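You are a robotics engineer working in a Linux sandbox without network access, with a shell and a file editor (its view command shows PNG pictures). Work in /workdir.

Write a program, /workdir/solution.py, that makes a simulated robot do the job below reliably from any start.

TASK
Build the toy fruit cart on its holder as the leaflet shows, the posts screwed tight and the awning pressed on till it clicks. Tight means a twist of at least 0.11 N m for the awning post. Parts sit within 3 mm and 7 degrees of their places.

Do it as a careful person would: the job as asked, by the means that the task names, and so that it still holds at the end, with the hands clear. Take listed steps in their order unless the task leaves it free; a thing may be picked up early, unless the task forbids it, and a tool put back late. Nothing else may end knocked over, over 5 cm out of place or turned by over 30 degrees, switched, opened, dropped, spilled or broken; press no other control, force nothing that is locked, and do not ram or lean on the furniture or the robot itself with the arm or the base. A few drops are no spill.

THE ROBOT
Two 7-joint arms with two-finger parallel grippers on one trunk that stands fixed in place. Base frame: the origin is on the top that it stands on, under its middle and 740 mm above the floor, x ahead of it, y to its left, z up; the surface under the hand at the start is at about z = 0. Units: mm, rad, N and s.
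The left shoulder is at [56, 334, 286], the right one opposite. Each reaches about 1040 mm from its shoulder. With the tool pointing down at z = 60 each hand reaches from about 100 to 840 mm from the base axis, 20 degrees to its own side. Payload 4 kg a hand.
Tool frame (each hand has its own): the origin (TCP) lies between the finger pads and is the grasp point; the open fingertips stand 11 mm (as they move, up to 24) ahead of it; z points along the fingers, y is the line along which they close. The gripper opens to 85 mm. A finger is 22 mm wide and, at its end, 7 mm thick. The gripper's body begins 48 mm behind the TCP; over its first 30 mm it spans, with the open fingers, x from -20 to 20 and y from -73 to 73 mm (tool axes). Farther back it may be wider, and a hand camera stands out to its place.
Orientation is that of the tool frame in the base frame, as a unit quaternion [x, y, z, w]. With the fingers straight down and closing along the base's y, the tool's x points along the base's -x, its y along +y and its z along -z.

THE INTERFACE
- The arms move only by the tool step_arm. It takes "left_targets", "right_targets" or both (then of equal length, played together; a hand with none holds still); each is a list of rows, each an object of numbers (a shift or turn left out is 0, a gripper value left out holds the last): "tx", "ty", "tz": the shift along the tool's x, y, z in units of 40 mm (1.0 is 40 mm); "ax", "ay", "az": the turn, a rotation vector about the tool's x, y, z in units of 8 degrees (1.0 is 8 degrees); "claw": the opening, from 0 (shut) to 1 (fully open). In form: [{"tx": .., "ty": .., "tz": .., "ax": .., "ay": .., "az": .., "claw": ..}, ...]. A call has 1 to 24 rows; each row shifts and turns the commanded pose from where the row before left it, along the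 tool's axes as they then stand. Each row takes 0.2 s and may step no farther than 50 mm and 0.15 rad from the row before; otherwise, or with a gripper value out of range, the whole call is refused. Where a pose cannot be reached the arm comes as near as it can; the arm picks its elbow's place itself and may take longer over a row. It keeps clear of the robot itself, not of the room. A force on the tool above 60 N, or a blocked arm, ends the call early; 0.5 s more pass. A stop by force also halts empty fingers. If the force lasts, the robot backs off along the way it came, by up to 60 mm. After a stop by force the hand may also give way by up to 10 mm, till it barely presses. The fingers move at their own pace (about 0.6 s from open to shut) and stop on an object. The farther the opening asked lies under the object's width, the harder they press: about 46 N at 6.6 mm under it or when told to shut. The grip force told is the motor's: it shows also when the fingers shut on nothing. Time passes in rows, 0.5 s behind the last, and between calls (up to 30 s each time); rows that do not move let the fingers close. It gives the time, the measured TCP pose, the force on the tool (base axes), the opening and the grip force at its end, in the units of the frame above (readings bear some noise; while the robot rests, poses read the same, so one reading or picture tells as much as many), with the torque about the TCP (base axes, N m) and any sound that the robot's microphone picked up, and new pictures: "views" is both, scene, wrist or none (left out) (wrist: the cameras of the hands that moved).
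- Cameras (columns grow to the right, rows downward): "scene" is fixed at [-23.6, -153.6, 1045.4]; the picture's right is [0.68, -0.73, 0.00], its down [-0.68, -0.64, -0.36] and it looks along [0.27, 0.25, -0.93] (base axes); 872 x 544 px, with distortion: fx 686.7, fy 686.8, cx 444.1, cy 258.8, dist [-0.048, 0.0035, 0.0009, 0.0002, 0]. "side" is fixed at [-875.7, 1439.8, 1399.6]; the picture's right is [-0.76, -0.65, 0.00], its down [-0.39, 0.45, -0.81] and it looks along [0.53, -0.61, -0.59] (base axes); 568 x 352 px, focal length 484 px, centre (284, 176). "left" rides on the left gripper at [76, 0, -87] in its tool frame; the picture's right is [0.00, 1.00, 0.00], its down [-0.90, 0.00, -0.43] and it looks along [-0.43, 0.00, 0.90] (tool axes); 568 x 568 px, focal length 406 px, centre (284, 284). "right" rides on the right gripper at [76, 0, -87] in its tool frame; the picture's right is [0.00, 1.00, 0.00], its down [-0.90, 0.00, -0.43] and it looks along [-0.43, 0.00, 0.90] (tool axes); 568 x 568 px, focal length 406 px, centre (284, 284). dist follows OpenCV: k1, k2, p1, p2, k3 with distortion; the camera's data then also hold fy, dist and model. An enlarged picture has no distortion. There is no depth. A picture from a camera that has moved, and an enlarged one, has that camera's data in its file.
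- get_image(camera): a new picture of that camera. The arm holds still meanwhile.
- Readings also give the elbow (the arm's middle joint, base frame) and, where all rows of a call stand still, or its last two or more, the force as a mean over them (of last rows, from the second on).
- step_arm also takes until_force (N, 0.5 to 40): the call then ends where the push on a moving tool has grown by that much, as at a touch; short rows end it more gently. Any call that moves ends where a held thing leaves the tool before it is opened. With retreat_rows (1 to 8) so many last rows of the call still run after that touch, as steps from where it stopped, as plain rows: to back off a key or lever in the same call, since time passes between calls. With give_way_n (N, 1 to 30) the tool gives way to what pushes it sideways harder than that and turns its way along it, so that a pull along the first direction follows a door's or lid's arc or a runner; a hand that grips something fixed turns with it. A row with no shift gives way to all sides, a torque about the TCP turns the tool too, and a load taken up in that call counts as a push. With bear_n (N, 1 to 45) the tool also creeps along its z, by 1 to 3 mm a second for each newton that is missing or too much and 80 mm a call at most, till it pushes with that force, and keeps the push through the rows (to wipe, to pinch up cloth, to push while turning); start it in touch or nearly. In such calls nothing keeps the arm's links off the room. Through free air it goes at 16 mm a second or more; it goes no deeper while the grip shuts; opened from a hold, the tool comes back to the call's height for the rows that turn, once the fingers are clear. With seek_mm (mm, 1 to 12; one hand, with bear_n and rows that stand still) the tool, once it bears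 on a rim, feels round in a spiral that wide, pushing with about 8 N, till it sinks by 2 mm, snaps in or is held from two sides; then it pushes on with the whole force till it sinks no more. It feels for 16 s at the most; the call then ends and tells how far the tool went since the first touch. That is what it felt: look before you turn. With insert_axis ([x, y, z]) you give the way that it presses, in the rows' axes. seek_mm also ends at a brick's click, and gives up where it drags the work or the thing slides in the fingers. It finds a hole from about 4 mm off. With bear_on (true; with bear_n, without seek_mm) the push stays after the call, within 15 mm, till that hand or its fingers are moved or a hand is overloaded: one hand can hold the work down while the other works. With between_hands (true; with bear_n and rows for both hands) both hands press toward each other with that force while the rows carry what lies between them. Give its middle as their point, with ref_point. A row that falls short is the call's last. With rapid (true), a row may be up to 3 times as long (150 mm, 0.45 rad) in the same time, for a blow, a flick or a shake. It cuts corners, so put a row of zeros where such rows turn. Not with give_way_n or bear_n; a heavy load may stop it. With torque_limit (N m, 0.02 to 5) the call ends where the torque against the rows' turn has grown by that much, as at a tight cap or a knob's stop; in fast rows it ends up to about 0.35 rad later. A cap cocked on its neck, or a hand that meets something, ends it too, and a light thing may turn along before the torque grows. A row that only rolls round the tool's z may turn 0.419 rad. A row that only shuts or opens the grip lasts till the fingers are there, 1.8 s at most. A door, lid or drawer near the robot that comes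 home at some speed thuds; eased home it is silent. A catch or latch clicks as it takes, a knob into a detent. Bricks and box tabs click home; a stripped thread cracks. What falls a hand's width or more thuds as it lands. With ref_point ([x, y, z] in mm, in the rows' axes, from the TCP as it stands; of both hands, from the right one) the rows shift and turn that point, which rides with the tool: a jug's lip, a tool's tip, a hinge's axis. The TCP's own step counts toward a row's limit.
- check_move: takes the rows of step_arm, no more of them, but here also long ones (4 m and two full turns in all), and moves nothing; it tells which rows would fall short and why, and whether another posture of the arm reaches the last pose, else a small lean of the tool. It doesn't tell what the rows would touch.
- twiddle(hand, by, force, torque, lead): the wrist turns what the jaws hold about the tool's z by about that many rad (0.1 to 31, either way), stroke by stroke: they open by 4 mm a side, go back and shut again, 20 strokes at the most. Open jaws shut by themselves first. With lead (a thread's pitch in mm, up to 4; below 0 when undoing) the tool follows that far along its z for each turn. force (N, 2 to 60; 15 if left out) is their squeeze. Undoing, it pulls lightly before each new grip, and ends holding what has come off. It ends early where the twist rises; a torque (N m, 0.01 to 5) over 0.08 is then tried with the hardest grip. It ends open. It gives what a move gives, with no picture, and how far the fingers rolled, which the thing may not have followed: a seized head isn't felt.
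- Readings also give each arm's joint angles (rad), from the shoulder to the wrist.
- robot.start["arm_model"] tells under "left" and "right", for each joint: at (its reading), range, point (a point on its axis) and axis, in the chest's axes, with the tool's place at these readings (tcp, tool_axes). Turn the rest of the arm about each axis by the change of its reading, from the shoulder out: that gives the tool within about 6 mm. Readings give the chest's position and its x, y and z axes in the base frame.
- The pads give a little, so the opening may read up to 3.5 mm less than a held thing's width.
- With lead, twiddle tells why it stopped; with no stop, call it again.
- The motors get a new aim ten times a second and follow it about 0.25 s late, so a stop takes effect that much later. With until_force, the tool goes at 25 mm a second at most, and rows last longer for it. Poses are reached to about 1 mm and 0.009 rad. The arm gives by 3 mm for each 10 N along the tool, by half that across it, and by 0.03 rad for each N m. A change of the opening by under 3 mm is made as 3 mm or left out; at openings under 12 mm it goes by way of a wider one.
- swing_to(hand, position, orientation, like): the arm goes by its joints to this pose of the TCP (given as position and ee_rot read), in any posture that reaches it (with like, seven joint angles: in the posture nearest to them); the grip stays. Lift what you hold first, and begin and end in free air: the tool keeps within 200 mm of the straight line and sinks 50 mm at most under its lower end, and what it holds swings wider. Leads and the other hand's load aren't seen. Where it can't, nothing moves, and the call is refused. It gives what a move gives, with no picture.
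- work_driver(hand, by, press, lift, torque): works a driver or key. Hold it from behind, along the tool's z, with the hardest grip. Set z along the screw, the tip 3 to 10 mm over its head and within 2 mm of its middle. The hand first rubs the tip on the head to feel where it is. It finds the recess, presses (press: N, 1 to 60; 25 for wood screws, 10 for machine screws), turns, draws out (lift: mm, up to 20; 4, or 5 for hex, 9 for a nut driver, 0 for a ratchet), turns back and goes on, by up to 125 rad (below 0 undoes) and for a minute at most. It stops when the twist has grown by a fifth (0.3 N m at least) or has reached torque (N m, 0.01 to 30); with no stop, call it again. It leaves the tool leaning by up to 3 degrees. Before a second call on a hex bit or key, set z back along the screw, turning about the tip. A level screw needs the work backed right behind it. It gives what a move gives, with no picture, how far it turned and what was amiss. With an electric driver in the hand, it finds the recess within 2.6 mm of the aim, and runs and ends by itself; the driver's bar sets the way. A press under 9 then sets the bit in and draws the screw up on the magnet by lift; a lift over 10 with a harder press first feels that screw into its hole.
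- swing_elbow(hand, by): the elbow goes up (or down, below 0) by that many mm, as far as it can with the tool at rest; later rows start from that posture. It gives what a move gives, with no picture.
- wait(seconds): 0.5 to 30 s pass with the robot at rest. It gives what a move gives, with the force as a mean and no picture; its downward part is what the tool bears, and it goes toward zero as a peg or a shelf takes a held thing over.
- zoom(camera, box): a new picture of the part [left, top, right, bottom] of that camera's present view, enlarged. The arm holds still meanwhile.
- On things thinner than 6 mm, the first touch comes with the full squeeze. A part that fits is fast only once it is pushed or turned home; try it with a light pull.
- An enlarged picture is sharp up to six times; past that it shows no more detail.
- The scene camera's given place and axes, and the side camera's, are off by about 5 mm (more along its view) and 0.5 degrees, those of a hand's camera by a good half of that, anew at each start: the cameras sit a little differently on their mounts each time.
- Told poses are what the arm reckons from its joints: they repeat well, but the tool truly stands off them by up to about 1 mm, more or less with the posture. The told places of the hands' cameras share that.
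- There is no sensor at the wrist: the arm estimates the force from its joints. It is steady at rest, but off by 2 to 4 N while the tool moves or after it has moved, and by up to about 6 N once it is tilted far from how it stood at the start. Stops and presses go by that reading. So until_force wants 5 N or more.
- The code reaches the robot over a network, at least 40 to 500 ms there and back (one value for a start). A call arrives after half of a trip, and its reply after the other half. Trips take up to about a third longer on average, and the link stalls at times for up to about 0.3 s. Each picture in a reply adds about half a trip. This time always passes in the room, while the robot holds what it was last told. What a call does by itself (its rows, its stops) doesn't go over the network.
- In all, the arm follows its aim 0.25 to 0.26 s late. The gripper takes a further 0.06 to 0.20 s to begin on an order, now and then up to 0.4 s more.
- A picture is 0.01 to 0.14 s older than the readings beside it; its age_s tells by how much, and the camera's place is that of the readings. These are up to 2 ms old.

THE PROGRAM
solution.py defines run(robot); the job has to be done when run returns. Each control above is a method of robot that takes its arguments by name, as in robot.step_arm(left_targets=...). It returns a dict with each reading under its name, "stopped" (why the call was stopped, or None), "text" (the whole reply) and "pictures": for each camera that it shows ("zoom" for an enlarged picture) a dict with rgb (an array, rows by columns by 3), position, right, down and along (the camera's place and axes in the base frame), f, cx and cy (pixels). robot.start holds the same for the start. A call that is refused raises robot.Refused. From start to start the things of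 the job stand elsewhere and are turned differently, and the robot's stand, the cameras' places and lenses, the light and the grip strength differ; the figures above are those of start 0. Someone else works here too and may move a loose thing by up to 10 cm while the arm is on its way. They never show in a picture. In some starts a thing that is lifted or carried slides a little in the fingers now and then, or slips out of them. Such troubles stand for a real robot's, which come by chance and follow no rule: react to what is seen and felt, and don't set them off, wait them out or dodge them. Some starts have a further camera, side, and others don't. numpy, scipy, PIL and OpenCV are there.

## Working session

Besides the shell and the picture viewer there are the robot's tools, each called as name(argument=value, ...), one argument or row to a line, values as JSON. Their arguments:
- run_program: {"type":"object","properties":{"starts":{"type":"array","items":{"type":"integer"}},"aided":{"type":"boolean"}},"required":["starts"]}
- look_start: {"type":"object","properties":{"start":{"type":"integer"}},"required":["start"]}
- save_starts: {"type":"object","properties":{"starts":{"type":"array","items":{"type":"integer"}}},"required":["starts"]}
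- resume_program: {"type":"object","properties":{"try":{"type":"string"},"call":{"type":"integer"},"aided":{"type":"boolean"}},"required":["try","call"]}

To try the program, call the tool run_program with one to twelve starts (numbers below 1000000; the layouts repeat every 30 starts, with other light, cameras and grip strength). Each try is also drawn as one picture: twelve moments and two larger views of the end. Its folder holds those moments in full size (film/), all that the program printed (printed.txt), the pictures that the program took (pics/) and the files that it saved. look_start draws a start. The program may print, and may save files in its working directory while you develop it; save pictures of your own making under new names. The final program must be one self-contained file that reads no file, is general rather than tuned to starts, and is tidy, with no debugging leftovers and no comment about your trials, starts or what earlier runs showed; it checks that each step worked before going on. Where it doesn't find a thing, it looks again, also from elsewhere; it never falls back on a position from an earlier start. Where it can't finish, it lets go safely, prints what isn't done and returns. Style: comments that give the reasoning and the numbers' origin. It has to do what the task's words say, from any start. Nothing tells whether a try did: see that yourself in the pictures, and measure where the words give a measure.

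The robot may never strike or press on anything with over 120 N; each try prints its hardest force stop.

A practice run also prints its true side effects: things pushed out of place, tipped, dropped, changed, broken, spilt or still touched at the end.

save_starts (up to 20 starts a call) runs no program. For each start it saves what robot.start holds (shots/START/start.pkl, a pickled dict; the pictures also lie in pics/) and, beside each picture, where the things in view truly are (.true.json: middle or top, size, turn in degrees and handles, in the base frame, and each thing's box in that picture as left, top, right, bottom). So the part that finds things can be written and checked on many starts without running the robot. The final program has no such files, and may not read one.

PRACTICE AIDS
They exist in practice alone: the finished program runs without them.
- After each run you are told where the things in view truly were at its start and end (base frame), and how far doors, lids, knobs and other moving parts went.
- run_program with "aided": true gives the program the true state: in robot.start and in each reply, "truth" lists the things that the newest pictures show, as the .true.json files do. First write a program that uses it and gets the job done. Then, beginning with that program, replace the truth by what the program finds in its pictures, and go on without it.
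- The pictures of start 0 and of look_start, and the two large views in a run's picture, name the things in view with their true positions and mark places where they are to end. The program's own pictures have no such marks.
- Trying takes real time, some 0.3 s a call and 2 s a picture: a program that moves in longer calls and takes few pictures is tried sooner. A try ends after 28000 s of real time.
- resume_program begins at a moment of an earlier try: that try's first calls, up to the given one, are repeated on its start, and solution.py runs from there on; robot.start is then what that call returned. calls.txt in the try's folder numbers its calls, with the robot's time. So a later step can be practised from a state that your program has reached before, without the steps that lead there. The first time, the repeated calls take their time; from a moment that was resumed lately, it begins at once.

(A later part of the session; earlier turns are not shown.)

```bash
cd /workdir && cat src/d_arm.py src/e_world.py
```

```text
# ---------------------------------------------------------------- an arm

class Trouble(Exception):
    """A step went otherwise than planned. It may be tried again."""


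def camera_of(picture):
    camera = shift(*picture["position"])
    camera[:3, :3] = Rotation.from_matrix(np.c_[picture["right"], picture["down"], picture["along"]]).as_matrix()
    return camera


class Arm:
    """One arm with its hand and camera. It is always used elbow up, in the upright plane through its base."""

    def __init__(self, robot, name):
        self.robot, self.name, self.side = robot, name, 1 if name == "left" else -1
        model = robot.start["arm_model"][name]
        joints = np.array(model["point"])
        self.shoulder = np.r_[joints[0, :2], joints[1, 2]] + robot.start["chest position"]
        self.upper, self.fore = norm(joints[3] - joints[1]), norm(joints[5] - joints[3])
        self.hand = norm(model["tcp"] - joints[5])
        self.limits = np.array(model["range"])
        self.correction = np.eye(4)     # from the camera's told place to its true one
        self.held = None                # the thing in the fingers
        self.grip = None                # its pose in the tool frame
        self.held_width = 0.0
        self.read(robot.start)
        self.aim = self.pose            # where the motors' present orders take the tool, on average

    def read(self, reply):
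        self.pose = shift(*reply[self.name + "_position"])
        self.pose[:3, :3] = Rotation.from_quat(reply[self.name + "_ee_rot"]).as_matrix()
        self.opening = float(reply[self.name + "_gripper_width"])
        self.force = np.array(reply[self.name + "_contact_force"])
        if self.held:
            self.held.pose = self.pose @ self.grip
        return reply

    def parts(self, pose, opening=None):
        """(shape, pose) of all that moves with the tool."""
        fingers = finger_shape(round(float(np.clip(self.opening if opening is None else opening, 0, 85))))
        return [(fingers, pose), (HAND_BODY, pose)] + ([(self.held.shape, pose @ self.grip)] if self.held else [])

    # -- reach

    def posture(self, pose):
        """The joint angles (rad) for a tool pose, or None where one is too near its limit."""
        wrist = pose[:3, 3] - self.hand * pose[:3, 2] - self.shoulder
        bearing = math.atan2(wrist[1], wrist[0])
        cosine = (wrist @ wrist - self.upper ** 2 - self.fore ** 2) / (2 * self.upper * self.fore)
        if not -1 < cosine < math.cos(0.36):        # an arm that is all but straight is clumsy
            return None
        elbow = math.acos(cosine)
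        shoulder = (math.atan2(norm(wrist[:2]), wrist[2])
                    - math.atan2(self.fore * math.sin(elbow), self.upper + self.fore * cosine))
        forearm = turn(z=math.degrees(bearing)) @ turn(y=math.degrees(shoulder + elbow))
        swivel, bend, roll = Rotation.from_matrix(forearm[:3, :3].T @ pose[:3, :3]).as_euler("ZYZ")
        angles = np.array([-self.side * bearing, shoulder, 0, elbow, self.side * swivel, bend,
                           self.side * roll % (2 * math.pi) - math.pi])
        margin = np.array([0.1, 0.1, 0, 0.06, 0.1, 0.08, 0.14])
        inside = np.all((angles > self.limits[:, 0] + margin) & (angles < self.limits[:, 1] - margin))
        return angles if inside and bend > 0.2 and abs(swivel) < 1.5 else None

    def reaches(self, *poses):
        return all(self.posture(pose) is not None for pose in poses)

    def polar(self, pose):
        """The wrist's bearing, radius and height from the shoulder, and the tool's lean (2) and roll.

        Straight lines in these keep the wrist off the base and the last joint off its stop."""
        wrist = pose[:3, 3] - self.hand * pose[:3, 2] - self.shoulder
        bearing = math.degrees(math.atan2(wrist[1], wrist[0]))
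        local = turn(z=-bearing) @ pose
        lean = unit(np.cross((0, 0, -1), local[:3, 2])) * angle_between((0, 0, -1), local[:3, 2])
        roll = heading(turn(*-lean) @ local @ inv(DOWN)) % 360
        return np.array([bearing, norm(wrist[:2]), wrist[2], lean[0], lean[1], roll])

    def from_polar(self, polar):
        bearing, radius, height, lean_x, lean_y, roll = polar
        return (shift(*self.shoulder) @ turn(z=bearing) @ shift(radius, 0, height) @ turn(lean_x, lean_y)
                @ turn(z=roll) @ DOWN @ shift(z=self.hand))

    def raised(self, pose, z):
        """The pose with its TCP at this height, drawn in where the arm is too short for that."""
        polar = self.polar(lifted(pose, z - pose[2, 3]))
        polar[1] = min(polar[1], math.sqrt(max((self.upper + self.fore - 17) ** 2 - polar[2] ** 2, 1)))
        return self.from_polar(polar)

    def arc(self, start, goal):
        """Poses from start to goal, round the arm's base, each a row's length from the last."""
        a, b = self.polar(start), self.polar(goal)
        coarse = [self.from_polar(a + (b - a) * share) for share in np.linspace(0, 1, 9)]
        mm, degrees = 8 * np.max([distance(p, q) for p, q in zip(coarse, coarse[1:])], 0)
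        count = math.ceil(max(mm / 36, degrees / 7.5, 1e-3))
        return [self.from_polar(a + (b - a) * (k + 1) / count) for k in range(count)]

    # -- moves

    def play(self, poses, opening=None, look=False, **options):
        """Moves through the poses, a row each."""
        rows = [dict(zip(("tx", "ty", "tz", "ax", "ay", "az"),
                         (untwist(inv(a) @ b) / (40, 40, 40, 8, 8, 8)).tolist()))
                for a, b in zip([self.aim] + poses, poses)]
        if opening is not None:
            rows[0]["claw"] = float(np.clip(opening / 85, 0, 1))
        if look:
            rows += [{"tx": 0.0}]       # lets the arm come to rest, as the picture is older than the readings
        while True:
            some, rows = rows[:24], rows[24:]
            reply = self.read(self.robot.step_arm(**{self.name + "_targets": some}, **options,
                                                  views="wrist" if look and not rows else "none"))
            if reply["stopped"] or not rows:
                break
        # Rows are relative, so that errors would add up. But the joints stick, which scatters each
        # single reading by 0.3 mm: after a short move only a part of the miss is believed.
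        missed = reply["stopped"] or distance(poses[-1], self.pose)[0] > 2.5
        trust = 1.0 if missed else 0.8 if distance(self.aim, poses[-1])[0] > 50 else 0.4
        self.aim = poses[-1] @ twist(trust * untwist(inv(poses[-1]) @ self.pose))
        return reply

    def line(self, goal, step=20.0, **options):
        """Moves straight to the goal, in rows of at most `step` mm."""
        mm, degrees = distance(self.aim, goal)
        count, way = math.ceil(max(mm / step, degrees / 4, 1e-3)), untwist(inv(self.aim) @ goal)
        return self.play([self.aim @ twist(way * (k + 1) / count) for k in range(count)], **options)

    def rise(self, by, step=20.0, **options):
        return self.line(lifted(self.aim, by), step, **options)

    def open_to(self, opening):
        return self.play([self.aim], opening)

    def order(self, control, **arguments):
        """Uses one of the robot's own moves."""
        reply = self.read(control(hand=self.name, **arguments))
        self.aim = self.pose
        return reply

    def swing(self, goal):
        """Goes by the joints, which also brings the elbow back into the arm's plane."""
        self.order(self.robot.swing_to, position=goal[:3, 3].tolist(), like=self.posture(goal).tolist(),
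                   orientation=Rotation.from_matrix(goal[:3, :3]).as_quat().tolist())

    def view(self, reply=None):
        """The hand's picture from this reply, or else a new one."""
        if not reply or self.name not in (reply.get("pictures") or {}):
            reply = self.robot.get_image(camera=self.name)
        picture = reply["pictures"][self.name]
        return View(picture, camera_of(picture) @ self.correction, self.parts(self.pose)[:1])
# ---------------------------------------------------------------- what is where

# The things to find, in the order of the search: how many there are, and after how many degrees each looks the same.
# Large and plain things come first, as they hide or mimic the others.
INVENTORY = {"awning": (1, 180), "chassis": (1, 180), "wheels": (2, 180), "post": (2, 15), "handle": (1, 360),
             "purple": (1, 180), "orange": (1, 180), "green": (1, 180), "deck": (1, 180), "holder": (1, 180),
             "sign": (1, 180), "carton": (1, 180), "wheel rest": (1, 180), "sign rest": (1, 180)}
SCENERY = ("carton", "sign rest", "wheel rest")

# Turns about the upright after which a thing looks nearly the same, but would not fit.
NEAR_TWINS = {"chassis": 180, "purple": 90, "orange": 90, "green": 90}


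def standing(name):
    """The pose of a thing that stands the right way up at the origin; the sign stands in its rest."""
    return lifted(resting(SHAPES[name]), 4 * (name == "sign"))


class Thing:
    def __init__(self, name, pose):
        self.name, self.shape, self.pose = name, SHAPES[name], pose
        self.step = None        # the number of the leaflet's step, once it is fitted
        self.lost = False       # it is not where `pose` says, though probably near
        self.failures = []      # the holds that came to nothing where it now lies

    @property
    def middle(self):
        return carry(self.pose, self.shape.middle)

    @property
    def top(self):
        return carry(self.pose, self.shape.corners)[:, 2].max()

    @property
    def bottom(self):
        return carry(self.pose, self.shape.corners)[:, 2].min()

    @property
    def on_cart(self):
        return self.step is not None

    def put(self, pose):
        """Round things look the same when rolled. Their frames are kept so that one of their grips lies level."""
        if self.name == "wheels":
            up = inv(pose)[:3, :3] @ ((0, 0, 1) if abs(pose[2, 1]) < 0.9 else (-1, 0, 0))
            pose = pose @ turn(y=math.degrees(math.atan2(up[0], up[2])))
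        if self.name == "post" and tilt(pose) > 3:
            pose = pose @ turn(z=math.degrees(math.atan2(pose[2, 1], pose[2, 0])))
        self.pose, self.lost = pose, False


class World:
    def __init__(self, arms):
        self.things, self.walls = [], []
        self.low, self.high = np.array([-100.0, -750.0]), np.array([800.0, 750.0])      # the table's corners
        self.columns = {arm: shift(*arm.shoulder[:2]) for arm in arms}

    def named(self, name):
        return [thing for thing in self.things if thing.name == name]

    def seen(self, *without):
        """(shape, pose) of what may show in a picture."""
        return ([(thing.shape, thing.pose) for thing in self.things if thing not in without and not thing.lost]
                + [(MAST, np.eye(4))] + [(COLUMN, pose) for pose in self.columns.values()])

    def obstacles(self, arm, *without):
        parked = [(PARKED_ARM, pose) for other, pose in self.columns.items() if other is not arm]
        return self.seen(arm.held, *without) + parked + self.walls

    def on_table(self, points, margin=0.0):
        return np.all((points[..., :2] > self.low + margin) & (points[..., :2] < self.high - margin), axis=-1)

    def find_table(self, views):
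        """The table is the largest patch of its brown. Walls may stand right at its far edge and its ends."""
        xs, ys = np.arange(-300, 1100, 10), np.arange(-1000, 1000, 10)
        points = np.stack(np.meshgrid(xs, ys, [0.0], indexing="ij"), -1)[:, :, 0]
        brown = np.max([view.sample(view.grid_shares @ colours_of("wood") * view.free(()), view.project(points) / 3)
                        for view in views], 0)
        brown = cv2.morphologyEx((brown > 0.6).astype(np.uint8), cv2.MORPH_OPEN, np.ones((3, 3)))
        _, labels = cv2.connectedComponents(brown)
        top = labels == np.bincount(labels[brown > 0]).argmax()
        xs, ys = xs[top.sum(1) > 0.2 * top.sum(1).max()], ys[top.sum(0) > 0.2 * top.sum(0).max()]
        self.fence(np.array([xs[0], ys[0]], float), np.array([xs[-1], ys[-1]], float))
        self.find_leaflet(views, points, brown)

    def fence(self, low, high):
        self.low, self.high = low, high
        (x0, y0), (x1, y1), up = low, high, (0, 1200)
        self.walls = [(Shape(Solid(points), spacing=400), np.eye(4))
                      for points in (block((x1, x1 + 300), (y0, y1), up), block((x0, x1), (y0 - 300, y0), up),
                                     block((x0, x1), (y1, y1 + 300), up))]

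    def find_leaflet(self, views, points, brown):
        """The leaflet is as pale as the walls. But it is a notch in the table's brown, which fringes its foot."""
        probes = np.array(list(product(range(-255, 256, 30), range(-141, 0, 30), [0])))
        under = (np.abs(probes[:, 0]) < 210) & (probes[:, 1] > -96)
        spots, options = points[self.on_table(points, 60) & (brown == 0)], []
        for yaw in range(0, 360, 5):
            cells = (spots[:, None] + carry(turn(z=yaw), probes) - points[0, 0]) / 10 + 0.5
            wood = View.sample(brown.astype(np.float32), cells[..., 1::-1])
            worth = wood[:, ~under].mean(1) - 2 * wood[:, under].mean(1)
            options.append((worth.max(), shift(*spots[worth.argmax()]) @ turn(z=yaw)))
        pose = max(options, key=lambda option: option[0])[1]
        fit = measure(SHAPES["leaflet"], pose, views, (), (20, 20, 0.01, 0.01, 0.01, 3), (35, 12, 8))
        self.things.append(Thing("leaflet", fit.pose))

    def look_for(self, name, views, count=1, without=(), near=None):
        """Poses at which the views show such a thing standing, the best first. What is known already is left out."""
        shape, others = SHAPES[name], self.seen(*without)
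        slack = max(10, shape.radius / 6)

        def allowed(points):
            return self.on_table(points) & (near is None or norm(points[..., :2] - near[:2], axis=-1) < 150 + shape.radius)

        found = []
        search = Search(shape, standing(name), views, [view.free(others) for view in views])
        for pose, ratings in search.best(allowed, count + 3, np.arange(0, INVENTORY[name][1], 15), max(5, shape.radius / 9)):
            view = views[np.argmax(ratings / [view.mm_per_pixel(pose[:3, 3]) for view in views])]
            fit = measure(shape, pose, [view], others, (slack, slack, 0.1, 0.02, 0.02, 8), (1.8 * slack, 4, 2))
            found.append((np.sort(ratings)[-2:].mean() + fit.share, fit.pose))
        poses = []
        for worth, pose in sorted(found, key=lambda entry: -entry[0]):
            if worth > 0.8 and all(norm((pose - other)[:2, 3]) > 20 for other in poses):
                poses.append(pose)
        return poses[:count]

    def take_stock(self, views):
        """Looks for all that is not known yet. Returns the names of the kit's parts that are still missing."""
        for name, (count, _) in INVENTORY.items():
            missing = count - len(self.named(name))
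            for pose in self.look_for(name, views, missing) if missing else ():
                self.things.append(Thing(name, pose))
        return [name for name, (count, _) in INVENTORY.items() if name not in SCENERY and len(self.named(name)) < count]
```

```bash
cd /workdir && cat src/f_plan.py
```

```text
# ---------------------------------------------------------------- the leaflet's steps

class Step(NamedTuple):
    name: str
    place: np.ndarray   # in the cart's frame, which is that of the chassis
    entry: float        # how far above its place the part first meets the cart
    guides: tuple       # the parts that it goes into, and is aimed by
    aside: float        # how far to the side the part has to be held for these to show


ON_HOLDER = shift(z=16)
STEPS = [Step("chassis", np.eye(4), 10, ("holder",), 65),
         Step("wheels", shift(-50, 0, 14), 10, ("chassis",), 0),
         Step("wheels", shift(50, 0, 14), 10, ("chassis",), 0),
         Step("handle", shift(-80, 0, 4.5), 36.5, ("chassis",), 35),
         Step("deck", shift(z=21), 20, ("chassis",), 70),
         Step("post", shift(-80, 0, 26), 15, ("chassis", "deck"), 35),
         Step("post", shift(80, 0, 26), 15, ("chassis", "deck"), 35),
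         Step("purple", shift(-44, 0, 26), 5, ("deck",), 55),
         Step("orange", shift(0, 0, 26), 5, ("deck",), 55),
         Step("green", shift(44, 0, 26), 5, ("deck",), 55),
         Step("awning", shift(z=111), 10, ("post",), 90),
         Step("sign", shift(z=132), 14, ("awning",), 30)]

FASTENED = ("post", "awning")       # these are turned or pressed home, along the tool's own axis
LIDS = ("deck", "awning")           # these shut the earlier parts in

# Turns about the upright that leave a part as it is, where these are not 0 and 180 degrees.
SYMMETRY = {"chassis": (0,), "handle": (0,), "post": range(0, 360, 30)}

# The room that the finished cart takes up, down to the table.
CART_ZONE = Shape(Solid(block((-75, 75), 41, (-15, 60))), Solid(block((-158, 122), 29, (-15, 60))))


@lru_cache(maxsize=None)
def guide_shape(names):
    """These parts of the cart as one shape in the cart's frame."""
    members = [(SHAPES[step.name], step.place) for step in STEPS if step.name in names]
    return joined(members or [(SHAPES["holder"], inv(ON_HOLDER))])


# ---------------------------------------------------------------- ways to hold the parts

class Grip(NamedTuple):
    point: tuple        # midway between the fingertips, in the part's frame
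    yaw: float          # at 0 the fingers close along the part's y
    width: float
    cost: float = 0.0
    steady: bool = True     # enough to fit the part with; else it serves only to move it


def punnet_grips():
    """The fingertips stay above the wheels that flank the deck."""
    return [Grip((0, 0, 12.5), 0, 44), Grip((0, 0, 10), 90, 40, 10, False)]


# A wheel set is best held by one wheel, as its rest flanks the sleeve. A sign that lies flat is held by its ends.
GRIPS = {"chassis": [Grip((x, 0, 7), 0, 58, abs(x)) for x in (0, -12, 12, -30, 30)],
         "wheels": [Grip((0, s * 36, 9.5), 0, 10.2) for s in BOTH] + [Grip((0, 0, -6.5), 90, 12, 10)]
         + [Grip((0, s * 36, -9), 90, 50, 30) for s in BOTH],
         "handle": [Grip((x, 0, 3), 0, 11, abs(x + 35)) for x in (-35, -27)] + [Grip((-64, 0, 3), 0, 44, 25, False)],
         "deck": [Grip((x, 0, 1.2), 0, 58, abs(x)) for x in (0, -10, 10, -25, 25, -45, 45)],
         "post": [Grip((0, 0, 72), yaw, 16) for yaw in range(0, 180, 30)],
         "purple": punnet_grips(), "orange": punnet_grips(), "green": punnet_grips(),
         "awning": [Grip((0, 0, 23), 0, 19.8)],
         "sign": [Grip((0, 0, 23), 0, 5), Grip((0, 0, 15), 90, 58, 30)]}

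RELEASE = 4.0       # mm that the fingers open to let go: the cart leaves little room


class Hold(NamedTuple):
    """One way to take a thing."""
    arm: Arm
    grip: Grip
    flip: float         # 0 or 180: on which side the camera is
    lean: float         # about the fingers' closing line
    opening: float

    def tool(self, pose):
        """The tool's pose for a thing at this pose.

        A leaning pad (22 wide) is raised so that its corner goes no lower on the thing, nor into the table."""
        tips = (pose @ lifted(shift(*self.grip.point), 11 * abs(math.sin(math.radians(self.lean))))
                @ turn(z=self.grip.yaw + self.flip) @ DOWN @ turn(y=self.lean))
        lowest = tips[2, 3] - 11 * abs(tips[2, 0]) - (self.grip.width / 2 + 7) * abs(tips[2, 1])
        return lifted(tips, max(0.0, 0.8 - lowest)) @ shift(z=-tip_reach(self.grip.width))

    def look_height(self, thing, pose):
        """How far above the grasp the fingertips are 25 mm over the thing."""
        tips = carry(self.tool(pose), (0, 0, tip_reach(self.grip.width)))[2]
        return carry(pose, thing.shape.corners)[:, 2].max() + 25 - tips


class Planner:
    """Chooses holds and paths that keep the hand clear of all that the world knows of."""

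    def __init__(self, world, arms):
        self.world, self.arms = world, arms

    def room(self, arm, tool, opening, obstacles, heights):
        """The hand's least clearance at these heights above the tool's pose."""
        least = 12.0
        for height in heights:
            pose = lifted(tool, height)
            if not arm.reaches(pose) or carry(pose, HAND_BODY.corners)[:, 2].min() < 10:
                return -np.inf
            least = clearance([(finger_shape(round(opening)), pose), (HAND_BODY, pose)], obstacles, least)
            if least < 0:
                break
        return least

    def holds(self, thing, pose, busy):
        """All holds in reach with their costs, the cheapest first: upright, and by the arm that is out already."""
        options = []
        for arm, grip, flip, lean in product(self.arms, GRIPS[thing.name], (0, 180), range(-64, 65, 8)):
            hold = Hold(arm, grip, flip, lean, 0)
            tool = hold.tool(pose)
            slant = tilt(tool @ DOWN)
            angles = arm.posture(tool) if slant < 51 and abs(tool[2, 1]) < 0.5 else None
            if angles is not None:
                cost = grip.cost + 0.6 * (abs(lean) + slant) + 40 * max(0.0, 1.0 - angles[3]) + 8 * (arm is not busy)
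                cost += 10 * sum((old.grip == grip) + (old[:3] == hold[:3]) for old in thing.failures)
                options += [(cost + extra, hold._replace(opening=max(grip.width + spare, 14)))
                            for spare, extra in ((14, 0), (8, 8))]
        return sorted(options, key=lambda option: option[0])

    def room_to_take(self, thing, pose, hold):
        tool, top = hold.tool(pose), hold.look_height(thing, pose)
        own = self.room(hold.arm, tool, hold.opening, [(thing.shape, pose)], (0, top / 4))
        if own < 0:
            return own
        return self.room(hold.arm, tool, hold.opening, self.world.obstacles(hold.arm, thing), (0, top / 2, top))

    def goal_for(self, thing, hold, grip, step, cart):
        """The turn of the part on its place with which it can be fitted as it sits in the tool, or None."""
        if tilt(grip @ DOWN) > 12 and thing.name in FASTENED:
            return None
        obstacles, best = self.world.obstacles(hold.arm, thing), (np.inf, None)
        for yaw in SYMMETRY.get(thing.name, (0, 180)):
            pose = cart @ step.place @ turn(z=yaw) @ inv(grip)
            # The camera looks towards the tool's -x: the middle of the cart should lie that way.
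            cost = (inv(pose) @ cart)[0, 3] + 0.05 * abs(hold.arm.polar(pose)[5] - 180)
            heights = 0, step.entry, step.entry + 45
            if cost < best[0] and self.room(hold.arm, pose, hold.grip.width + RELEASE, obstacles, heights) > -1:
                best = cost, turn(z=yaw)
        return best[1]

    def best_hold(self, thing, pose, busy, suits):
        """The cheapest hold with room for the fingers for which suits(hold, grip) is true, with its cost."""
        best = np.inf, None
        for cost, hold in self.holds(thing, pose, busy):
            if cost >= best[0]:
                break
            room = self.room_to_take(thing, pose, hold)
            cost += 5 * max(0.0, 7 - room)
            if room > 1 and cost < best[0] and suits(hold, inv(hold.tool(pose)) @ pose):
                best = cost, hold
        return best

    def route(self, arm, goal, opening):
        """Poses that lead up, round the arm's base and down to the goal with room to spare, or None."""
        obstacles = self.world.obstacles(arm)

        def room(pose):
            return clearance(arm.parts(pose, opening), obstacles, 20)

        def lowest(pose):
            return min(carry(at, shape.corners)[:, 2].min() for shape, at in arm.parts(pose, opening))

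        def porch(pose):
            """A pose near this one with free air above it: the mast and the arms' bases overhang the table."""
            need = min(5, room(pose) - 2)
            for reach, bearing in [(0, 0)] + list(product((20, 45, 80), range(0, 360, 45))):
                out = shift(*carry(turn(z=bearing), (reach, 0, 0.4 * reach))) @ pose
                if (arm.reaches(out) and all(room(arm.raised(out, z)) > 12 for z in np.arange(out[2, 3] + 30, 400, 40))
                        and all(room(step) > need for step in arm.arc(pose, out))):
                    return out
            return pose

        def cruise(start, end):
            # A load goes as low as it can, where a slip does least harm. An empty hand goes over the height of a post.
            floor = 0 if distance(start, end)[0] < 100 else 40 if arm.held else 130
            least = max(pose[2, 3] + floor - lowest(pose) for pose in (start, end))
            usual = least if arm.held and floor else max(least, start[2, 3], end[2, 3])
            levels = sorted(np.r_[np.arange(usual, least, -30), np.arange(usual, 440, 15)], key=lambda z: abs(z - usual))
            ends = room(start) - 2, room(end) - 2
            for margin, z in product((15, 6), levels):
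                corners = [start, arm.raised(start, z), arm.raised(end, z), end]
                legs = [arm.arc(a, b) for a, b in zip(corners, corners[1:])]
                needs = min(margin, ends[0]), margin, min(margin, ends[1])
                if (arm.reaches(*legs[1]) and room(corners[1]) > margin
                        and all(room(pose) > need for leg, need in zip(legs, needs) for pose in leg)):
                    return corners
            return None

        corners = cruise(arm.aim, goal) or cruise(porch(arm.aim), porch(goal))
        if not corners:
            return None
        # The arm lags behind its aim; a row at rest keeps it from cutting the corner.
        corners = [arm.aim, *corners, goal]
        return [pose for a, b in zip(corners, corners[1:]) if max(distance(a, b)) > 0.5
                for pose in arm.arc(a, b) + [b]] or [goal]
```

```bash
cd /workdir && head -c 29000 src/g_job.py
```

```text
# ---------------------------------------------------------------- the job

# How far off a pose may be, as three shifts and three turns.
ON_TABLE = (10, 10, 0.7, 0.7, 0.7, 6)
JUST_SEEN = (2, 2, 1, 1.5, 1.5, 2)
IN_HAND = (4, 0.5, 4, 0.7, 5, 0.7)      # the pads fix a part along their closing line, but it can slide between them
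ON_HOLDER_PINS = (4, 4, 0.7, 0.4, 0.8, 2)
ON_CART = (3, 3, 2, 2, 2, 3)

# Where a part that met a rim is tried next, in mm from its aim, along and across the cart.
PECKS = [(0, 0), (0, 0.6), (0, -0.6), (0.7, 0), (-0.7, 0), (0.6, 1.1), (-0.6, -1.1), (-0.6, 1.1), (0.6, -1.1)]

PATIENCE = 4     # so many troubles end the job


def over(x, y, z, yaw):
    return shift(x, y, z) @ turn(z=yaw) @ DOWN


class Job:
    def __init__(self, robot):
        self.robot = robot
        self.arms = [Arm(robot, "left"), Arm(robot, "right")]
        self.world = World(self.arms)
        self.planner = Planner(self.world, self.arms)
        self.arm = None         # the arm at work; the other one is parked
        self.cart = None        # the cart's frame, as the hand at work last saw it
        self.unsure = False     # something went wrong since the cart was last inspected
        self.inspected = None   # the steps that were still to do then

    # -- getting about

    @staticmethod
    def ready_pose(arm):
        """High over the arm's half of the table; the leaflet is 265 mm tall."""
        return over(320, arm.side * 190, 380, arm.side * 90)

    def park(self):
        """Folds the arm up over its own base, out of the other's way."""
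        self.travel(over(320, self.arm.side * 190, 380, self.arm.side * 135))
        self.arm.swing(self.arm.from_polar((-self.arm.side * 12, 170, 660, 0, -60, 180)))
        self.arm = None

    def use(self, arm):
        if arm is not self.arm:
            if self.arm:
                self.park()
            arm.swing(self.ready_pose(arm))
            self.arm = arm

    def checked(self, reply):
        """Raises Trouble if the load is gone or the move was cut short."""
        self.check_load(reply)
        if reply["stopped"]:
            raise Trouble(f"a move was stopped: {reply['stopped']}")
        return reply

    def check_load(self, reply):
        arm, thing = self.arm, self.arm.held
        if thing and (arm.opening < arm.held_width - 3.5 or "left the tool" in (reply["stopped"] or "")):
            arm.held, thing.lost = None, True
            raise Trouble(f"the {thing.name} slipped out of the fingers")

    def travel(self, goal, opening=None, look=False):
        arm = self.arm
        widest = arm.opening if opening is None else max(opening, arm.opening)
        way = self.planner.route(arm, goal, widest)
        if not way:
            raise Trouble("there is no clear way for the hand")
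        reply = self.checked(arm.play(way, opening, look))
        if distance(arm.pose, goal)[0] > 8:
            raise Trouble("the arm fell short of its goal")
        return arm.view(reply) if look else None

    def can_look_from(self, pose):
        arm = self.arm
        return self.planner.room(arm, pose, 85, self.world.obstacles(arm), (0,)) > 11 and self.planner.route(arm, pose, 85)

    def viewpoint(self, spot, z, roll):
        """A pose in reach and clear of things from which the camera looks at about this spot, or None."""
        arm = self.arm
        for inward, lean in product((0, 0.15, 0.3, 0.45), (0, 15)):
            x, y = spot[:2] + inward * (self.ready_pose(arm)[:2, 3] - spot[:2])
            polar = arm.polar(over(x, y, z, 0))
            polar[5] = roll
            # The camera stands 76 mm out and looks 25 degrees inward.
            polar = arm.polar(arm.from_polar(polar) @ shift(0.4 * (z - spot[2]) - 40))
            polar[1], polar[4], polar[5] = np.clip(polar[1], 250, 620), lean * np.sign(400 - polar[1]), roll
            pose = arm.from_polar(polar)
            if self.can_look_from(pose):
                return pose
        return None

    def look_round(self, spot, z, rolls=(60, 180, 300)):
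        """Pictures of a spot from several sides."""
        poses = (self.viewpoint(spot, z, roll) for roll in rolls)
        return [self.travel(pose, 85, look=True) for pose in poses if pose is not None]

    def look_everywhere(self):
        """Yields one spot on the table after another, with pictures of it."""
        for arm in sorted(self.arms, key=lambda arm: arm is not self.arm):
            self.use(arm)
            for x, y in ((300, 60), (450, 150), (450, 400), (200, 450), (120, 150)):
                spot = np.array([x, arm.side * y, 0.0])
                views = self.look_round(spot, 330, (100, 260))
                if views:
                    yield spot, views

    # -- finding things

    def survey(self):
        """Each hand looks ahead, outward, back and inward from above; the scene camera looks once both are parked."""
        views = []
        for arm in sorted(self.arms, key=lambda arm: abs(arm.pose[1, 3])):
            arm.rise(390 - arm.pose[2, 3], 35, opening=85)
            self.use(arm)
            for x, y, yaw in ((290, 200, 0), (330, 200, 90), (330, 170, 180), (380, 270, 270)):
                views.append(self.travel(over(x, arm.side * y, 380, arm.side * yaw), look=True))
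            self.park()
        picture = self.robot.get_image(camera="scene")["pictures"]["scene"]
        views.append(View(picture, camera_of(picture)))
        self.world.find_table(views)
        missing, more = self.world.take_stock(views), self.look_everywhere()
        while missing:
            _, views = next(more, (None, None))
            if views is None:
                raise Trouble("not found: " + ", ".join(missing))
            missing = self.world.take_stock(views)

    def calibrate(self):
        """Looks at the holder from three sides, for the camera's true seat and the holder's handle end."""
        arm, holder = self.arm, self.world.named("holder")[0]
        views = []
        for yaw, z in ((90, 250), (90, 140), (180, 170), (270, 140), (270, 250)):
            pose = over(*holder.pose[:2, 3], z, arm.side * yaw) @ shift(0.3 * (z - 100) - 10)
            views.append(self.travel(pose, 85, look=True))
        arm.correction, pose = calibrate(holder.shape, holder.pose, views, self.world.seen(holder))
        holder.pose = max(pose, pose @ turn(z=180), key=lambda pose: sum(lettering(view, pose) for view in views))
        self.cart = holder.pose @ ON_HOLDER

    def sight(self, thing, view):
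        """Measures a loose thing where it was last known. Tells whether it is there."""
        others, level = self.world.seen(thing), standing(thing.name)[2, 3]
        if tilt(thing.pose) < 5 and abs(thing.pose[2, 3] - level) < 4:
            pose = shift(*thing.pose[:2, 3], level) @ turn(z=heading(thing.pose))
            fit = measure(thing.shape, pose, [view], others, ON_TABLE, (18, 3, 1.5, 1))
        else:
            fit = measure(thing.shape, thing.pose, [view], others, JUST_SEEN, (3, 2, 1))
        if thing.name in NEAR_TWINS:
            twin = measure(thing.shape, fit.pose @ turn(z=NEAR_TWINS[thing.name]), [view], others, JUST_SEEN, (2, 1, 1))
            fit = max(fit, twin, key=lambda fit: fit.score)
        if fit.share > 0.5:
            thing.put(fit.pose)
        return fit.share > 0.5

    def find_near(self, thing, spot):
        """Looks for a thing all round a spot, whichever way up it lies. Tells whether it was found."""
        views = self.look_round(spot * (1, 1, 0), 230)
        others = self.world.seen(thing)
        fits = tumbled(thing.shape, views, others, spot) if len(views) > 1 else []
        for pose in self.world.look_for(thing.name, views, without=[thing], near=spot) if views else ():
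            fits += [measure(thing.shape, pose @ turn(z=yaw), views, others, (3, 3, 2, 3, 3, 5), (4, 2, 1))
                     for yaw in {0, NEAR_TWINS.get(thing.name, 0)}]
        fit = max(fits, key=lambda fit: fit.score, default=None)
        if fit and fit.share > 0.55:
            thing.put(fit.pose)
            thing.failures = []
        return not thing.lost

    def find_again(self, thing):
        """Looks for a thing that was dropped or moved: first near its last place, then all over the table."""
        if self.find_near(thing, thing.middle):
            return
        for spot, views in self.look_everywhere():
            spot = lump_of(thing.shape, colour_rating(thing.shape, views, self.world.seen(thing)), spot)
            if spot is not None and self.world.on_table(spot) and self.find_near(thing, spot):
                return
        raise Trouble(f"the {thing.name} cannot be found")

    def see_load(self, view):
        """Measures how the part sits in the fingers; it may have swung round between the pads. Tells whether that worked."""
        arm, thing = self.arm, self.arm.held
        pads = arm.pose @ shift(z=tip_reach(arm.held_width) - 6)

        def swung(angle):
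            pose = pads @ turn(y=angle) @ inv(pads) @ thing.pose
            return measure(thing.shape, pose, [view], self.world.seen(thing), IN_HAND, (10, 2, 1, 1), arm.pose)

        fit = swung(0)
        if fit.share < 0.6:
            others = [swung(s * angle) for s in BOTH for angle in (12, 25, 40, 55, 70)]
            fit = max([fit] + [other for other in others if other.share > 0.6], key=lambda fit: fit.score)
        if fit.share > 0.4:
            arm.grip, thing.pose = inv(arm.pose) @ fit.pose, fit.pose
        return fit.share > 0.4

    def see_cart(self, views, guides):
        """Measures the cart by these of its parts; all that is on it moves along. Tells whether that worked."""
        members = [thing for thing in self.world.things if thing.name in guides and (thing.on_cart or thing.name == "holder")]
        level = shift(*self.cart[:2, 3]) @ turn(z=heading(self.cart)) @ ON_HOLDER
        fit = measure(guide_shape(guides), level, views, self.world.seen(*members), ON_HOLDER_PINS, (8, 2, 1, 1))
        if fit.share > 0.45:
            for thing in self.world.things:
                if thing.on_cart:
                    thing.pose = fit.pose @ inv(self.cart) @ thing.pose
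            self.cart = fit.pose
        return fit.share > 0.45

    def place_of(self, thing, step):
        """The step's place, turned as nearly as may be like the thing."""
        return min((self.cart @ step.place @ turn(z=yaw) for yaw in SYMMETRY.get(thing.name, (0, 180))),
                   key=lambda place: distance(place, thing.pose)[1])

    def in_place(self, thing, step, above=0.0):
        """Is the thing in the step's place, or up to so much above it? The task allows 3 mm and 7 degrees."""
        off = untwist(inv(self.place_of(thing, step)) @ thing.pose)
        off[2] = max(off[2] - above, 0)     # it cannot be lower than its seat, though it may seem so
        off[5] *= thing.name != "post"
        return norm(off[:3]) < 2.7 and norm(off[3:]) < 6.5

    def sits_right(self, thing, step, views):
        """Measures a part that should be in the step's place. Tells whether it is."""
        fit = measure(thing.shape, self.place_of(thing, step), views, self.world.seen(thing), ON_CART, (4, 2, 1))
        thing.put(fit.pose)
        return fit.share > 0.4 and self.in_place(thing, step)

    # -- taking and putting down

    def take(self, thing, hold):
        """Looks and grasps. Returns False if the look calls for a new plan."""
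        self.use(hold.arm)
        arm, planned = hold.arm, thing.pose
        thing.failures.append(hold)
        pose = lifted(hold.tool(planned), hold.look_height(thing, planned))
        if hold.grip.width < 6:     # a board shows nothing from straight above
            pose = max((pose @ shift(y=s * 35) for s in BOTH),
                       key=lambda pose: self.planner.room(arm, pose, hold.opening, self.world.obstacles(arm), (0,)))
        if not self.sight(thing, self.travel(pose, hold.opening, look=True)):
            thing.lost = True
            self.find_again(thing)
            return False
        if thing.name == "post":
            thing.pose = thing.pose @ turn(z=heading(inv(thing.pose) @ planned))
        mm, degrees = distance(planned, thing.pose)
        if mm > 15 or degrees > 12 or self.planner.room_to_take(thing, thing.pose, hold) < 1:
            thing.failures.pop()
            return False
        tool, top = hold.tool(thing.pose), hold.look_height(thing, thing.pose)
        self.checked(arm.line(lifted(tool, top - 13)))
        arm.line(tool, 4, until_force=10)
        if arm.pose[2, 3] > tool[2, 3] + 2:
            arm.rise(top)
            raise Trouble(f"the fingers met something on their way to the {thing.name}")
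        arm.open_to(0)
        if not -3 < arm.opening - hold.grip.width < 1.5:
            width = arm.opening
            arm.open_to(max(hold.opening, width + 6))
            arm.rise(top)
            raise Trouble(f"the fingers closed to {width:.1f} mm on the {thing.name}")
        # The pads have centred it between them and squared it up.
        arm.held, arm.held_width, arm.grip = thing, arm.opening, inv(arm.pose) @ thing.pose
        arm.grip[1, 3] = (inv(tool) @ thing.pose)[1, 3]
        return True

    def lift(self):
        """Slowly and straight up, out of whatever the thing stands in."""
        self.checked(self.arm.rise(18, 4))

    def let_go(self, spare):
        """Opens the fingers, draws them up and returns a picture of what they left."""
        arm, thing = self.arm, self.arm.held
        arm.held, thing.failures = None, []
        arm.open_to(max(arm.held_width + spare, 13))
        arm.rise(8, 4)
        return arm.view(arm.rise(max(10, thing.top - arm.pose[2, 3] + 50), 15, look=True))

    def free_spots(self, thing):
        """Upright poses of a thing on free table, near both to it and to the cart."""
        obstacles = self.world.seen(thing) + self.world.walls + [(CART_ZONE, self.cart)]
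        spots = np.array(list(product(np.arange(120, 520, 30), np.arange(-420, 421, 30), [0])))
        for spot in sorted(spots, key=lambda spot: norm(spot - thing.middle) + 0.5 * norm(spot - self.cart[:3, 3])):
            for yaw in range(0, 360, 45):
                place = shift(*spot) @ turn(z=heading(self.cart) + yaw) @ resting(thing.shape)
                if self.world.on_table(spot, 100) and clearance([(thing.shape, place)], obstacles) > 25:
                    yield place

    def spot_for(self, thing, arm, grip, opening, step=None):
        """A free spot on which the thing can be set down as it sits in the tool, and from which it can be fitted."""
        obstacles = self.world.obstacles(arm, thing)
        for _, place in zip(range(300), self.free_spots(thing)):
            if self.planner.room(arm, place @ inv(grip), opening, obstacles, (0, 30, 70)) > 8:
                if step is None or self.direct_hold(thing, place, step, arm)[0] < 30:
                    return place
        return None

    def direct_hold(self, thing, pose, step, busy):
        """The best hold that serves both to take the thing and to fit it, with its cost."""
        return self.planner.best_hold(thing, pose, busy, lambda hold, grip: hold.grip.steady
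                                      and self.planner.goal_for(thing, hold, grip, step, self.cart) is not None)

    def lower(self, goal, force=6):
        """Lowers the load till it bears on something. Returns how far it then is above its goal."""
        arm = self.arm
        self.check_load(arm.line(lifted(goal, -2.5) @ inv(arm.grip), 2, until_force=force))
        return arm.held.pose[2, 3] - goal[2, 3]

    def set_down(self, place):
        arm, thing = self.arm, self.arm.held
        self.see_load(self.travel(lifted(place, 20) @ inv(arm.grip), look=True))
        self.checked(arm.line(lifted(place, 6) @ inv(arm.grip)))
        if self.lower(place) > 2:
            self.lower(place, 9)
        thing.lost = not self.sight(thing, self.let_go(10))

    def move_aside(self, thing, step=None):
        """Moves a thing to a free spot: out of the cart's way, or to where it can be held for its step."""
        places = {}

        def suits(hold, grip):
            places[hold] = self.spot_for(thing, hold.arm, grip, hold.opening, step)
            return places[hold] is not None

        _, hold = self.planner.best_hold(thing, thing.pose, self.arm, suits)
        if hold is None:
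            thing.lost = True       # a second look may show it otherwise
            raise Trouble(f"there is no way to take the {thing.name}")
        if self.take(thing, hold):
            self.lift()
            self.set_down(places[hold])

    # -- fitting

    def aim(self, step, hold):
        """Brings the part to just over its place, by a picture of both it and the cart. Returns its goal."""
        arm, thing = self.arm, self.arm.held
        spin = self.planner.goal_for(thing, hold, arm.grip, step, self.cart)
        if spin is None:
            raise Trouble(f"the {thing.name} cannot be fitted as it is held")
        above = lifted(self.cart @ step.place @ spin, step.entry + 20)
        obstacles = self.world.obstacles(arm)
        sides = [shift(*self.cart[:3, 1] * s * step.aside) @ lifted(above, rise) @ inv(arm.grip)
                 for rise in (0, 25, 50) for s in BOTH]
        sides.sort(key=lambda pose: (-arm.reaches(pose) * clearance(arm.parts(pose), obstacles, 10), distance(pose, arm.pose)[0]))
        for beside in sides[:2]:
            view = self.travel(beside, look=True)
            if self.see_load(view) and self.see_cart([view], step.guides):
                break
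        else:
            raise Trouble(f"the {thing.name} or its place does not show as it should")
        goal = self.cart @ step.place @ spin
        self.checked(arm.line(lifted(goal, step.entry + 20) @ inv(arm.grip), 12))
        self.see_load(arm.view(self.checked(arm.line(lifted(goal, step.entry + 7) @ inv(arm.grip), 6, look=True))))
        self.checked(arm.line(lifted(goal, step.entry + 3) @ inv(arm.grip), 3))
        return goal

    def wriggle(self, goal, height):
        """Circles while the load sinks onto a rim at this height above its goal, so that it slips over."""
        arm = self.arm
        self.checked(arm.line(lifted(goal, height + 1) @ inv(arm.grip), 3))
        spiral = [shift(*carry(turn(z=40 * k), (min(0.4 + k / 18, 1.6), 0, height - 1 - k / 14))) for k in range(36)]
        self.checked(arm.play([step @ goal @ inv(arm.grip) for step in spiral + [shift(z=height - 4)]]))

    def went_along(self, goal, slack):
        """Has the load come down to this pose? One that catches at an end swings in the fingers before it is felt."""
        self.see_load(self.arm.view())
        off = untwist(inv(goal) @ self.arm.held.pose)
        return off[2] < slack + 1.5 and norm(off[3:5]) < 4

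    def insert(self, step, goal, pecks):
        """Lowers the part into its place. Where it meets the rim, it is raised and tried a little to one side."""
        arm, slack = self.arm, step.entry - 3 if step.name in FASTENED else 2.5
        short = step.entry - 9 if step.name == "handle" else 0      # the handle goes over the stud first
        for count, peck in zip(range(5), pecks):
            aim = shift(*self.cart[:3, :2] @ peck) @ goal
            if count or any(peck):
                self.checked(arm.line(lifted(aim, step.entry + 3) @ inv(arm.grip), 2))
            # The force reading is noisy, so that one stop alone proves nothing.
            if any(self.lower(lifted(aim, short)) < slack for _ in range(2)):
                break
        else:
            return False
        if short and self.went_along(lifted(aim, short - 2.5), slack):
            # Its eye has 0.5 mm of play on the square boss, and a miss would tip the cart before it is felt.
            self.wriggle(aim, 16.5)
            if not any(self.lower(aim, force) < slack for force in (6, 9)):
                return False
        return self.went_along(goal, slack)

    def screw(self, goal):
        """Turns the post down its stud until the twist has twice risen well past the task's 0.11 N m."""
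        arm, thing = self.arm, self.arm.held
        (x, y), yaw = thing.pose[:2, 3], heading(arm.pose @ DOWN)
        arm.held, stops = None, 0
        arm.open_to(arm.held_width + 8)
        for _ in range(9):
            arm.play(arm.arc(arm.aim, over(x, y, arm.pose[2, 3], yaw)))     # the strokes drift off the axis
            if stops == 2:
                break
            reply = arm.order(self.robot.twiddle, by=9, force=15, lead=1.25, torque=0.2)
            tight = "torque asked for" in (reply["stopped"] or "")
            stops = 0 if not tight else stops + 1 if reply["fingers rolled"] < 1 else 1
        arm.held, arm.grip = thing, inv(arm.pose) @ goal
        return stops == 2

    def press(self):
        """Bears down on the awning, harder and harder, until its catch is heard. Tells whether it was."""
        arm = self.arm

        def bear(force):
            reply = arm.play([arm.aim] * 6, bear_n=force)
            arm.aim = arm.pose
            return any(sound in (reply.get("heard") or "") for sound in ("snap", "click"))

        clicked = any(bear(force) for force in (15, 22, 30, 38, 45, 45))
        bear(7)     # eases off, to just above the force reading's error
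        return clicked

    def bring(self, step, hold):
        """Carries the part from where it was grasped into its place. Returns that place."""
        arm, pecks = self.arm, cycle(PECKS)
        self.lift()
        for _ in range(4):
            goal = self.aim(step, hold)
            if self.insert(step, goal, pecks):
                return goal
            level = carry(goal, arm.held.shape.corners)[:, 2].min() + step.entry + 8
            self.checked(arm.rise(max(level - arm.held.bottom, 5), 3))
        raise Trouble(f"the {step.name} does not go in")

    def fit(self, number):
        """Does one of the leaflet's steps, or something towards it."""
        step = STEPS[number]
        loose = [thing for thing in self.world.named(step.name) if not thing.on_cart]
        started = [thing for thing in loose if step.name in FASTENED and self.in_place(thing, step, step.entry - 5)]
        (_, hold), thing = min([(self.direct_hold(thing, thing.pose, step, self.arm), thing) for thing in started or loose],
                               key=lambda option: option[0][0])
        if hold is None:
            return self.move_aside(thing, step)
        if not self.take(thing, hold):
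            return
        goal = self.place_of(thing, step) if started else self.bring(step, hold)
        fast = self.screw(goal) if step.name == "post" else self.press() if step.name == "awning" else True
        seated = self.sits_right(thing, step, [self.let_go(RELEASE)])
        # A second look decides about a part that does not show well from here.
        if not (fast and (seated or self.sits_right(thing, step, self.look_at_cart()))):
            thing.lost = True
            raise Trouble(f"the {thing.name} is not home")
        thing.step = number

    # -- the whole

    def in_the_way(self):
        """A loose part that lies where the cart is to stand, or None."""
        for thing in self.world.things:
            if thing.name in GRIPS and not thing.on_cart and clearance([(thing.shape, thing.pose)], [(CART_ZONE, self.cart)]) < 4:
                return thing
        return None

    def steps_to_do(self):
        return sorted(set(range(len(STEPS))) - {thing.step for thing in self.world.things})

    def look_at_cart(self):
        """Measures the cart in pictures from both its sides, and returns them."""
        fitted = [thing for thing in self.world.things if thing.on_cart]
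        top = max([thing.top for thing in fitted] + [60])
        poses = (self.cart @ turn(z=90 * s) @ shift(-0.45 * top - 35, 0, top + 60) @ DOWN for s in BOTH)
        views = [self.travel(pose, 85, look=True) for pose in poses if self.can_look_from(pose)]
        self.see_cart(views, tuple(sorted({thing.name for thing in fitted} & {"chassis", "deck"})) or ("holder",))
        return views

    def inspect(self):
        """Checks the parts that only lie on the cart and are not yet shut in. What has shifted counts as loose again."""
        fitted = [thing for thing in self.world.things if thing.on_cart]
        shut = max([thing.step + (thing.name in FASTENED) for thing in fitted if thing.name in LIDS + FASTENED] + [0])
        free = [thing for thing in fitted if thing.step >= shut]
        views = self.look_at_cart() if free else []
        for thing in free:
            if views and not self.sits_right(thing, STEPS[thing.step], views):
                thing.step, thing.lost = None, True
        self.find_lost()

    def find_lost(self):
        for thing in self.world.things:
            if thing.lost:
                self.find_again(thing)
                for number in self.steps_to_do():
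                    if STEPS[number].name == thing.name not in FASTENED and self.in_place(thing, STEPS[number]):
                        thing.step = number

    def put_down(self):
        """Frees the hand."""
        arm = self.arm
        if arm.held:
            place = self.spot_for(arm.held, arm, arm.grip, arm.opening + 10)
            if place is None:
                raise Trouble(f"there is no room to put the {arm.held.name} down")
            self.set_down(place)

    def advance(self):
        """Does the next thing that needs doing. Tells whether the cart is complete."""
        self.put_down()
        self.find_lost()
        to_do = self.steps_to_do()
        if self.unsure or not to_do or STEPS[to_do[0]].name in LIDS and to_do != self.inspected:
            self.inspect()
            self.unsure, self.inspected, to_do = False, to_do, self.steps_to_do()
        if to_do:
            thing = self.in_the_way()
            if thing and (thing.name != STEPS[to_do[0]].name or to_do[0] == 0):
                self.move_aside(thing)
            else:
                self.fit(to_do[0])
        return not to_do

    def work(self):
        troubles = 0
        for _ in range(80):
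            try:
                if self.advance():
                    return
            except (Trouble, self.robot.Refused) as trouble:
                print("Trouble:", trouble)
                troubles, self.unsure = troubles + 1, True
                if troubles == PATIENCE:
                    break
        raise Trouble("too much went wrong")

    def build(self):
        self.survey()
        for arm in reversed(self.arms):
            self.use(arm)
            self.calibrate()
        self.work()

    def stand_back(self):
        """Puts down what the hand holds, if need be right where it is, and takes the hand away."""
        arm = self.arm

        def give_up_load():
            if arm.held:
                arm.line(lifted(arm.pose, 25 - arm.pose[2, 3]), 5, until_force=6)
                self.let_go(10)

        for action in (self.put_down, give_up_load, self.park) if arm else ():
            try:
                action()
            except (Trouble, self.robot.Refused) as trouble:
                print("Trouble:", trouble)


def run(robot):
    job = Job(robot)
    try:
        job.build()
        print("The cart is built.")
    except (Trouble, robot.Refused) as trouble:
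        print(f"Stopped, as {trouble}. Not fitted:", ", ".join(STEPS[number].name for number in job.steps_to_do()))
    job.stand_back()
```

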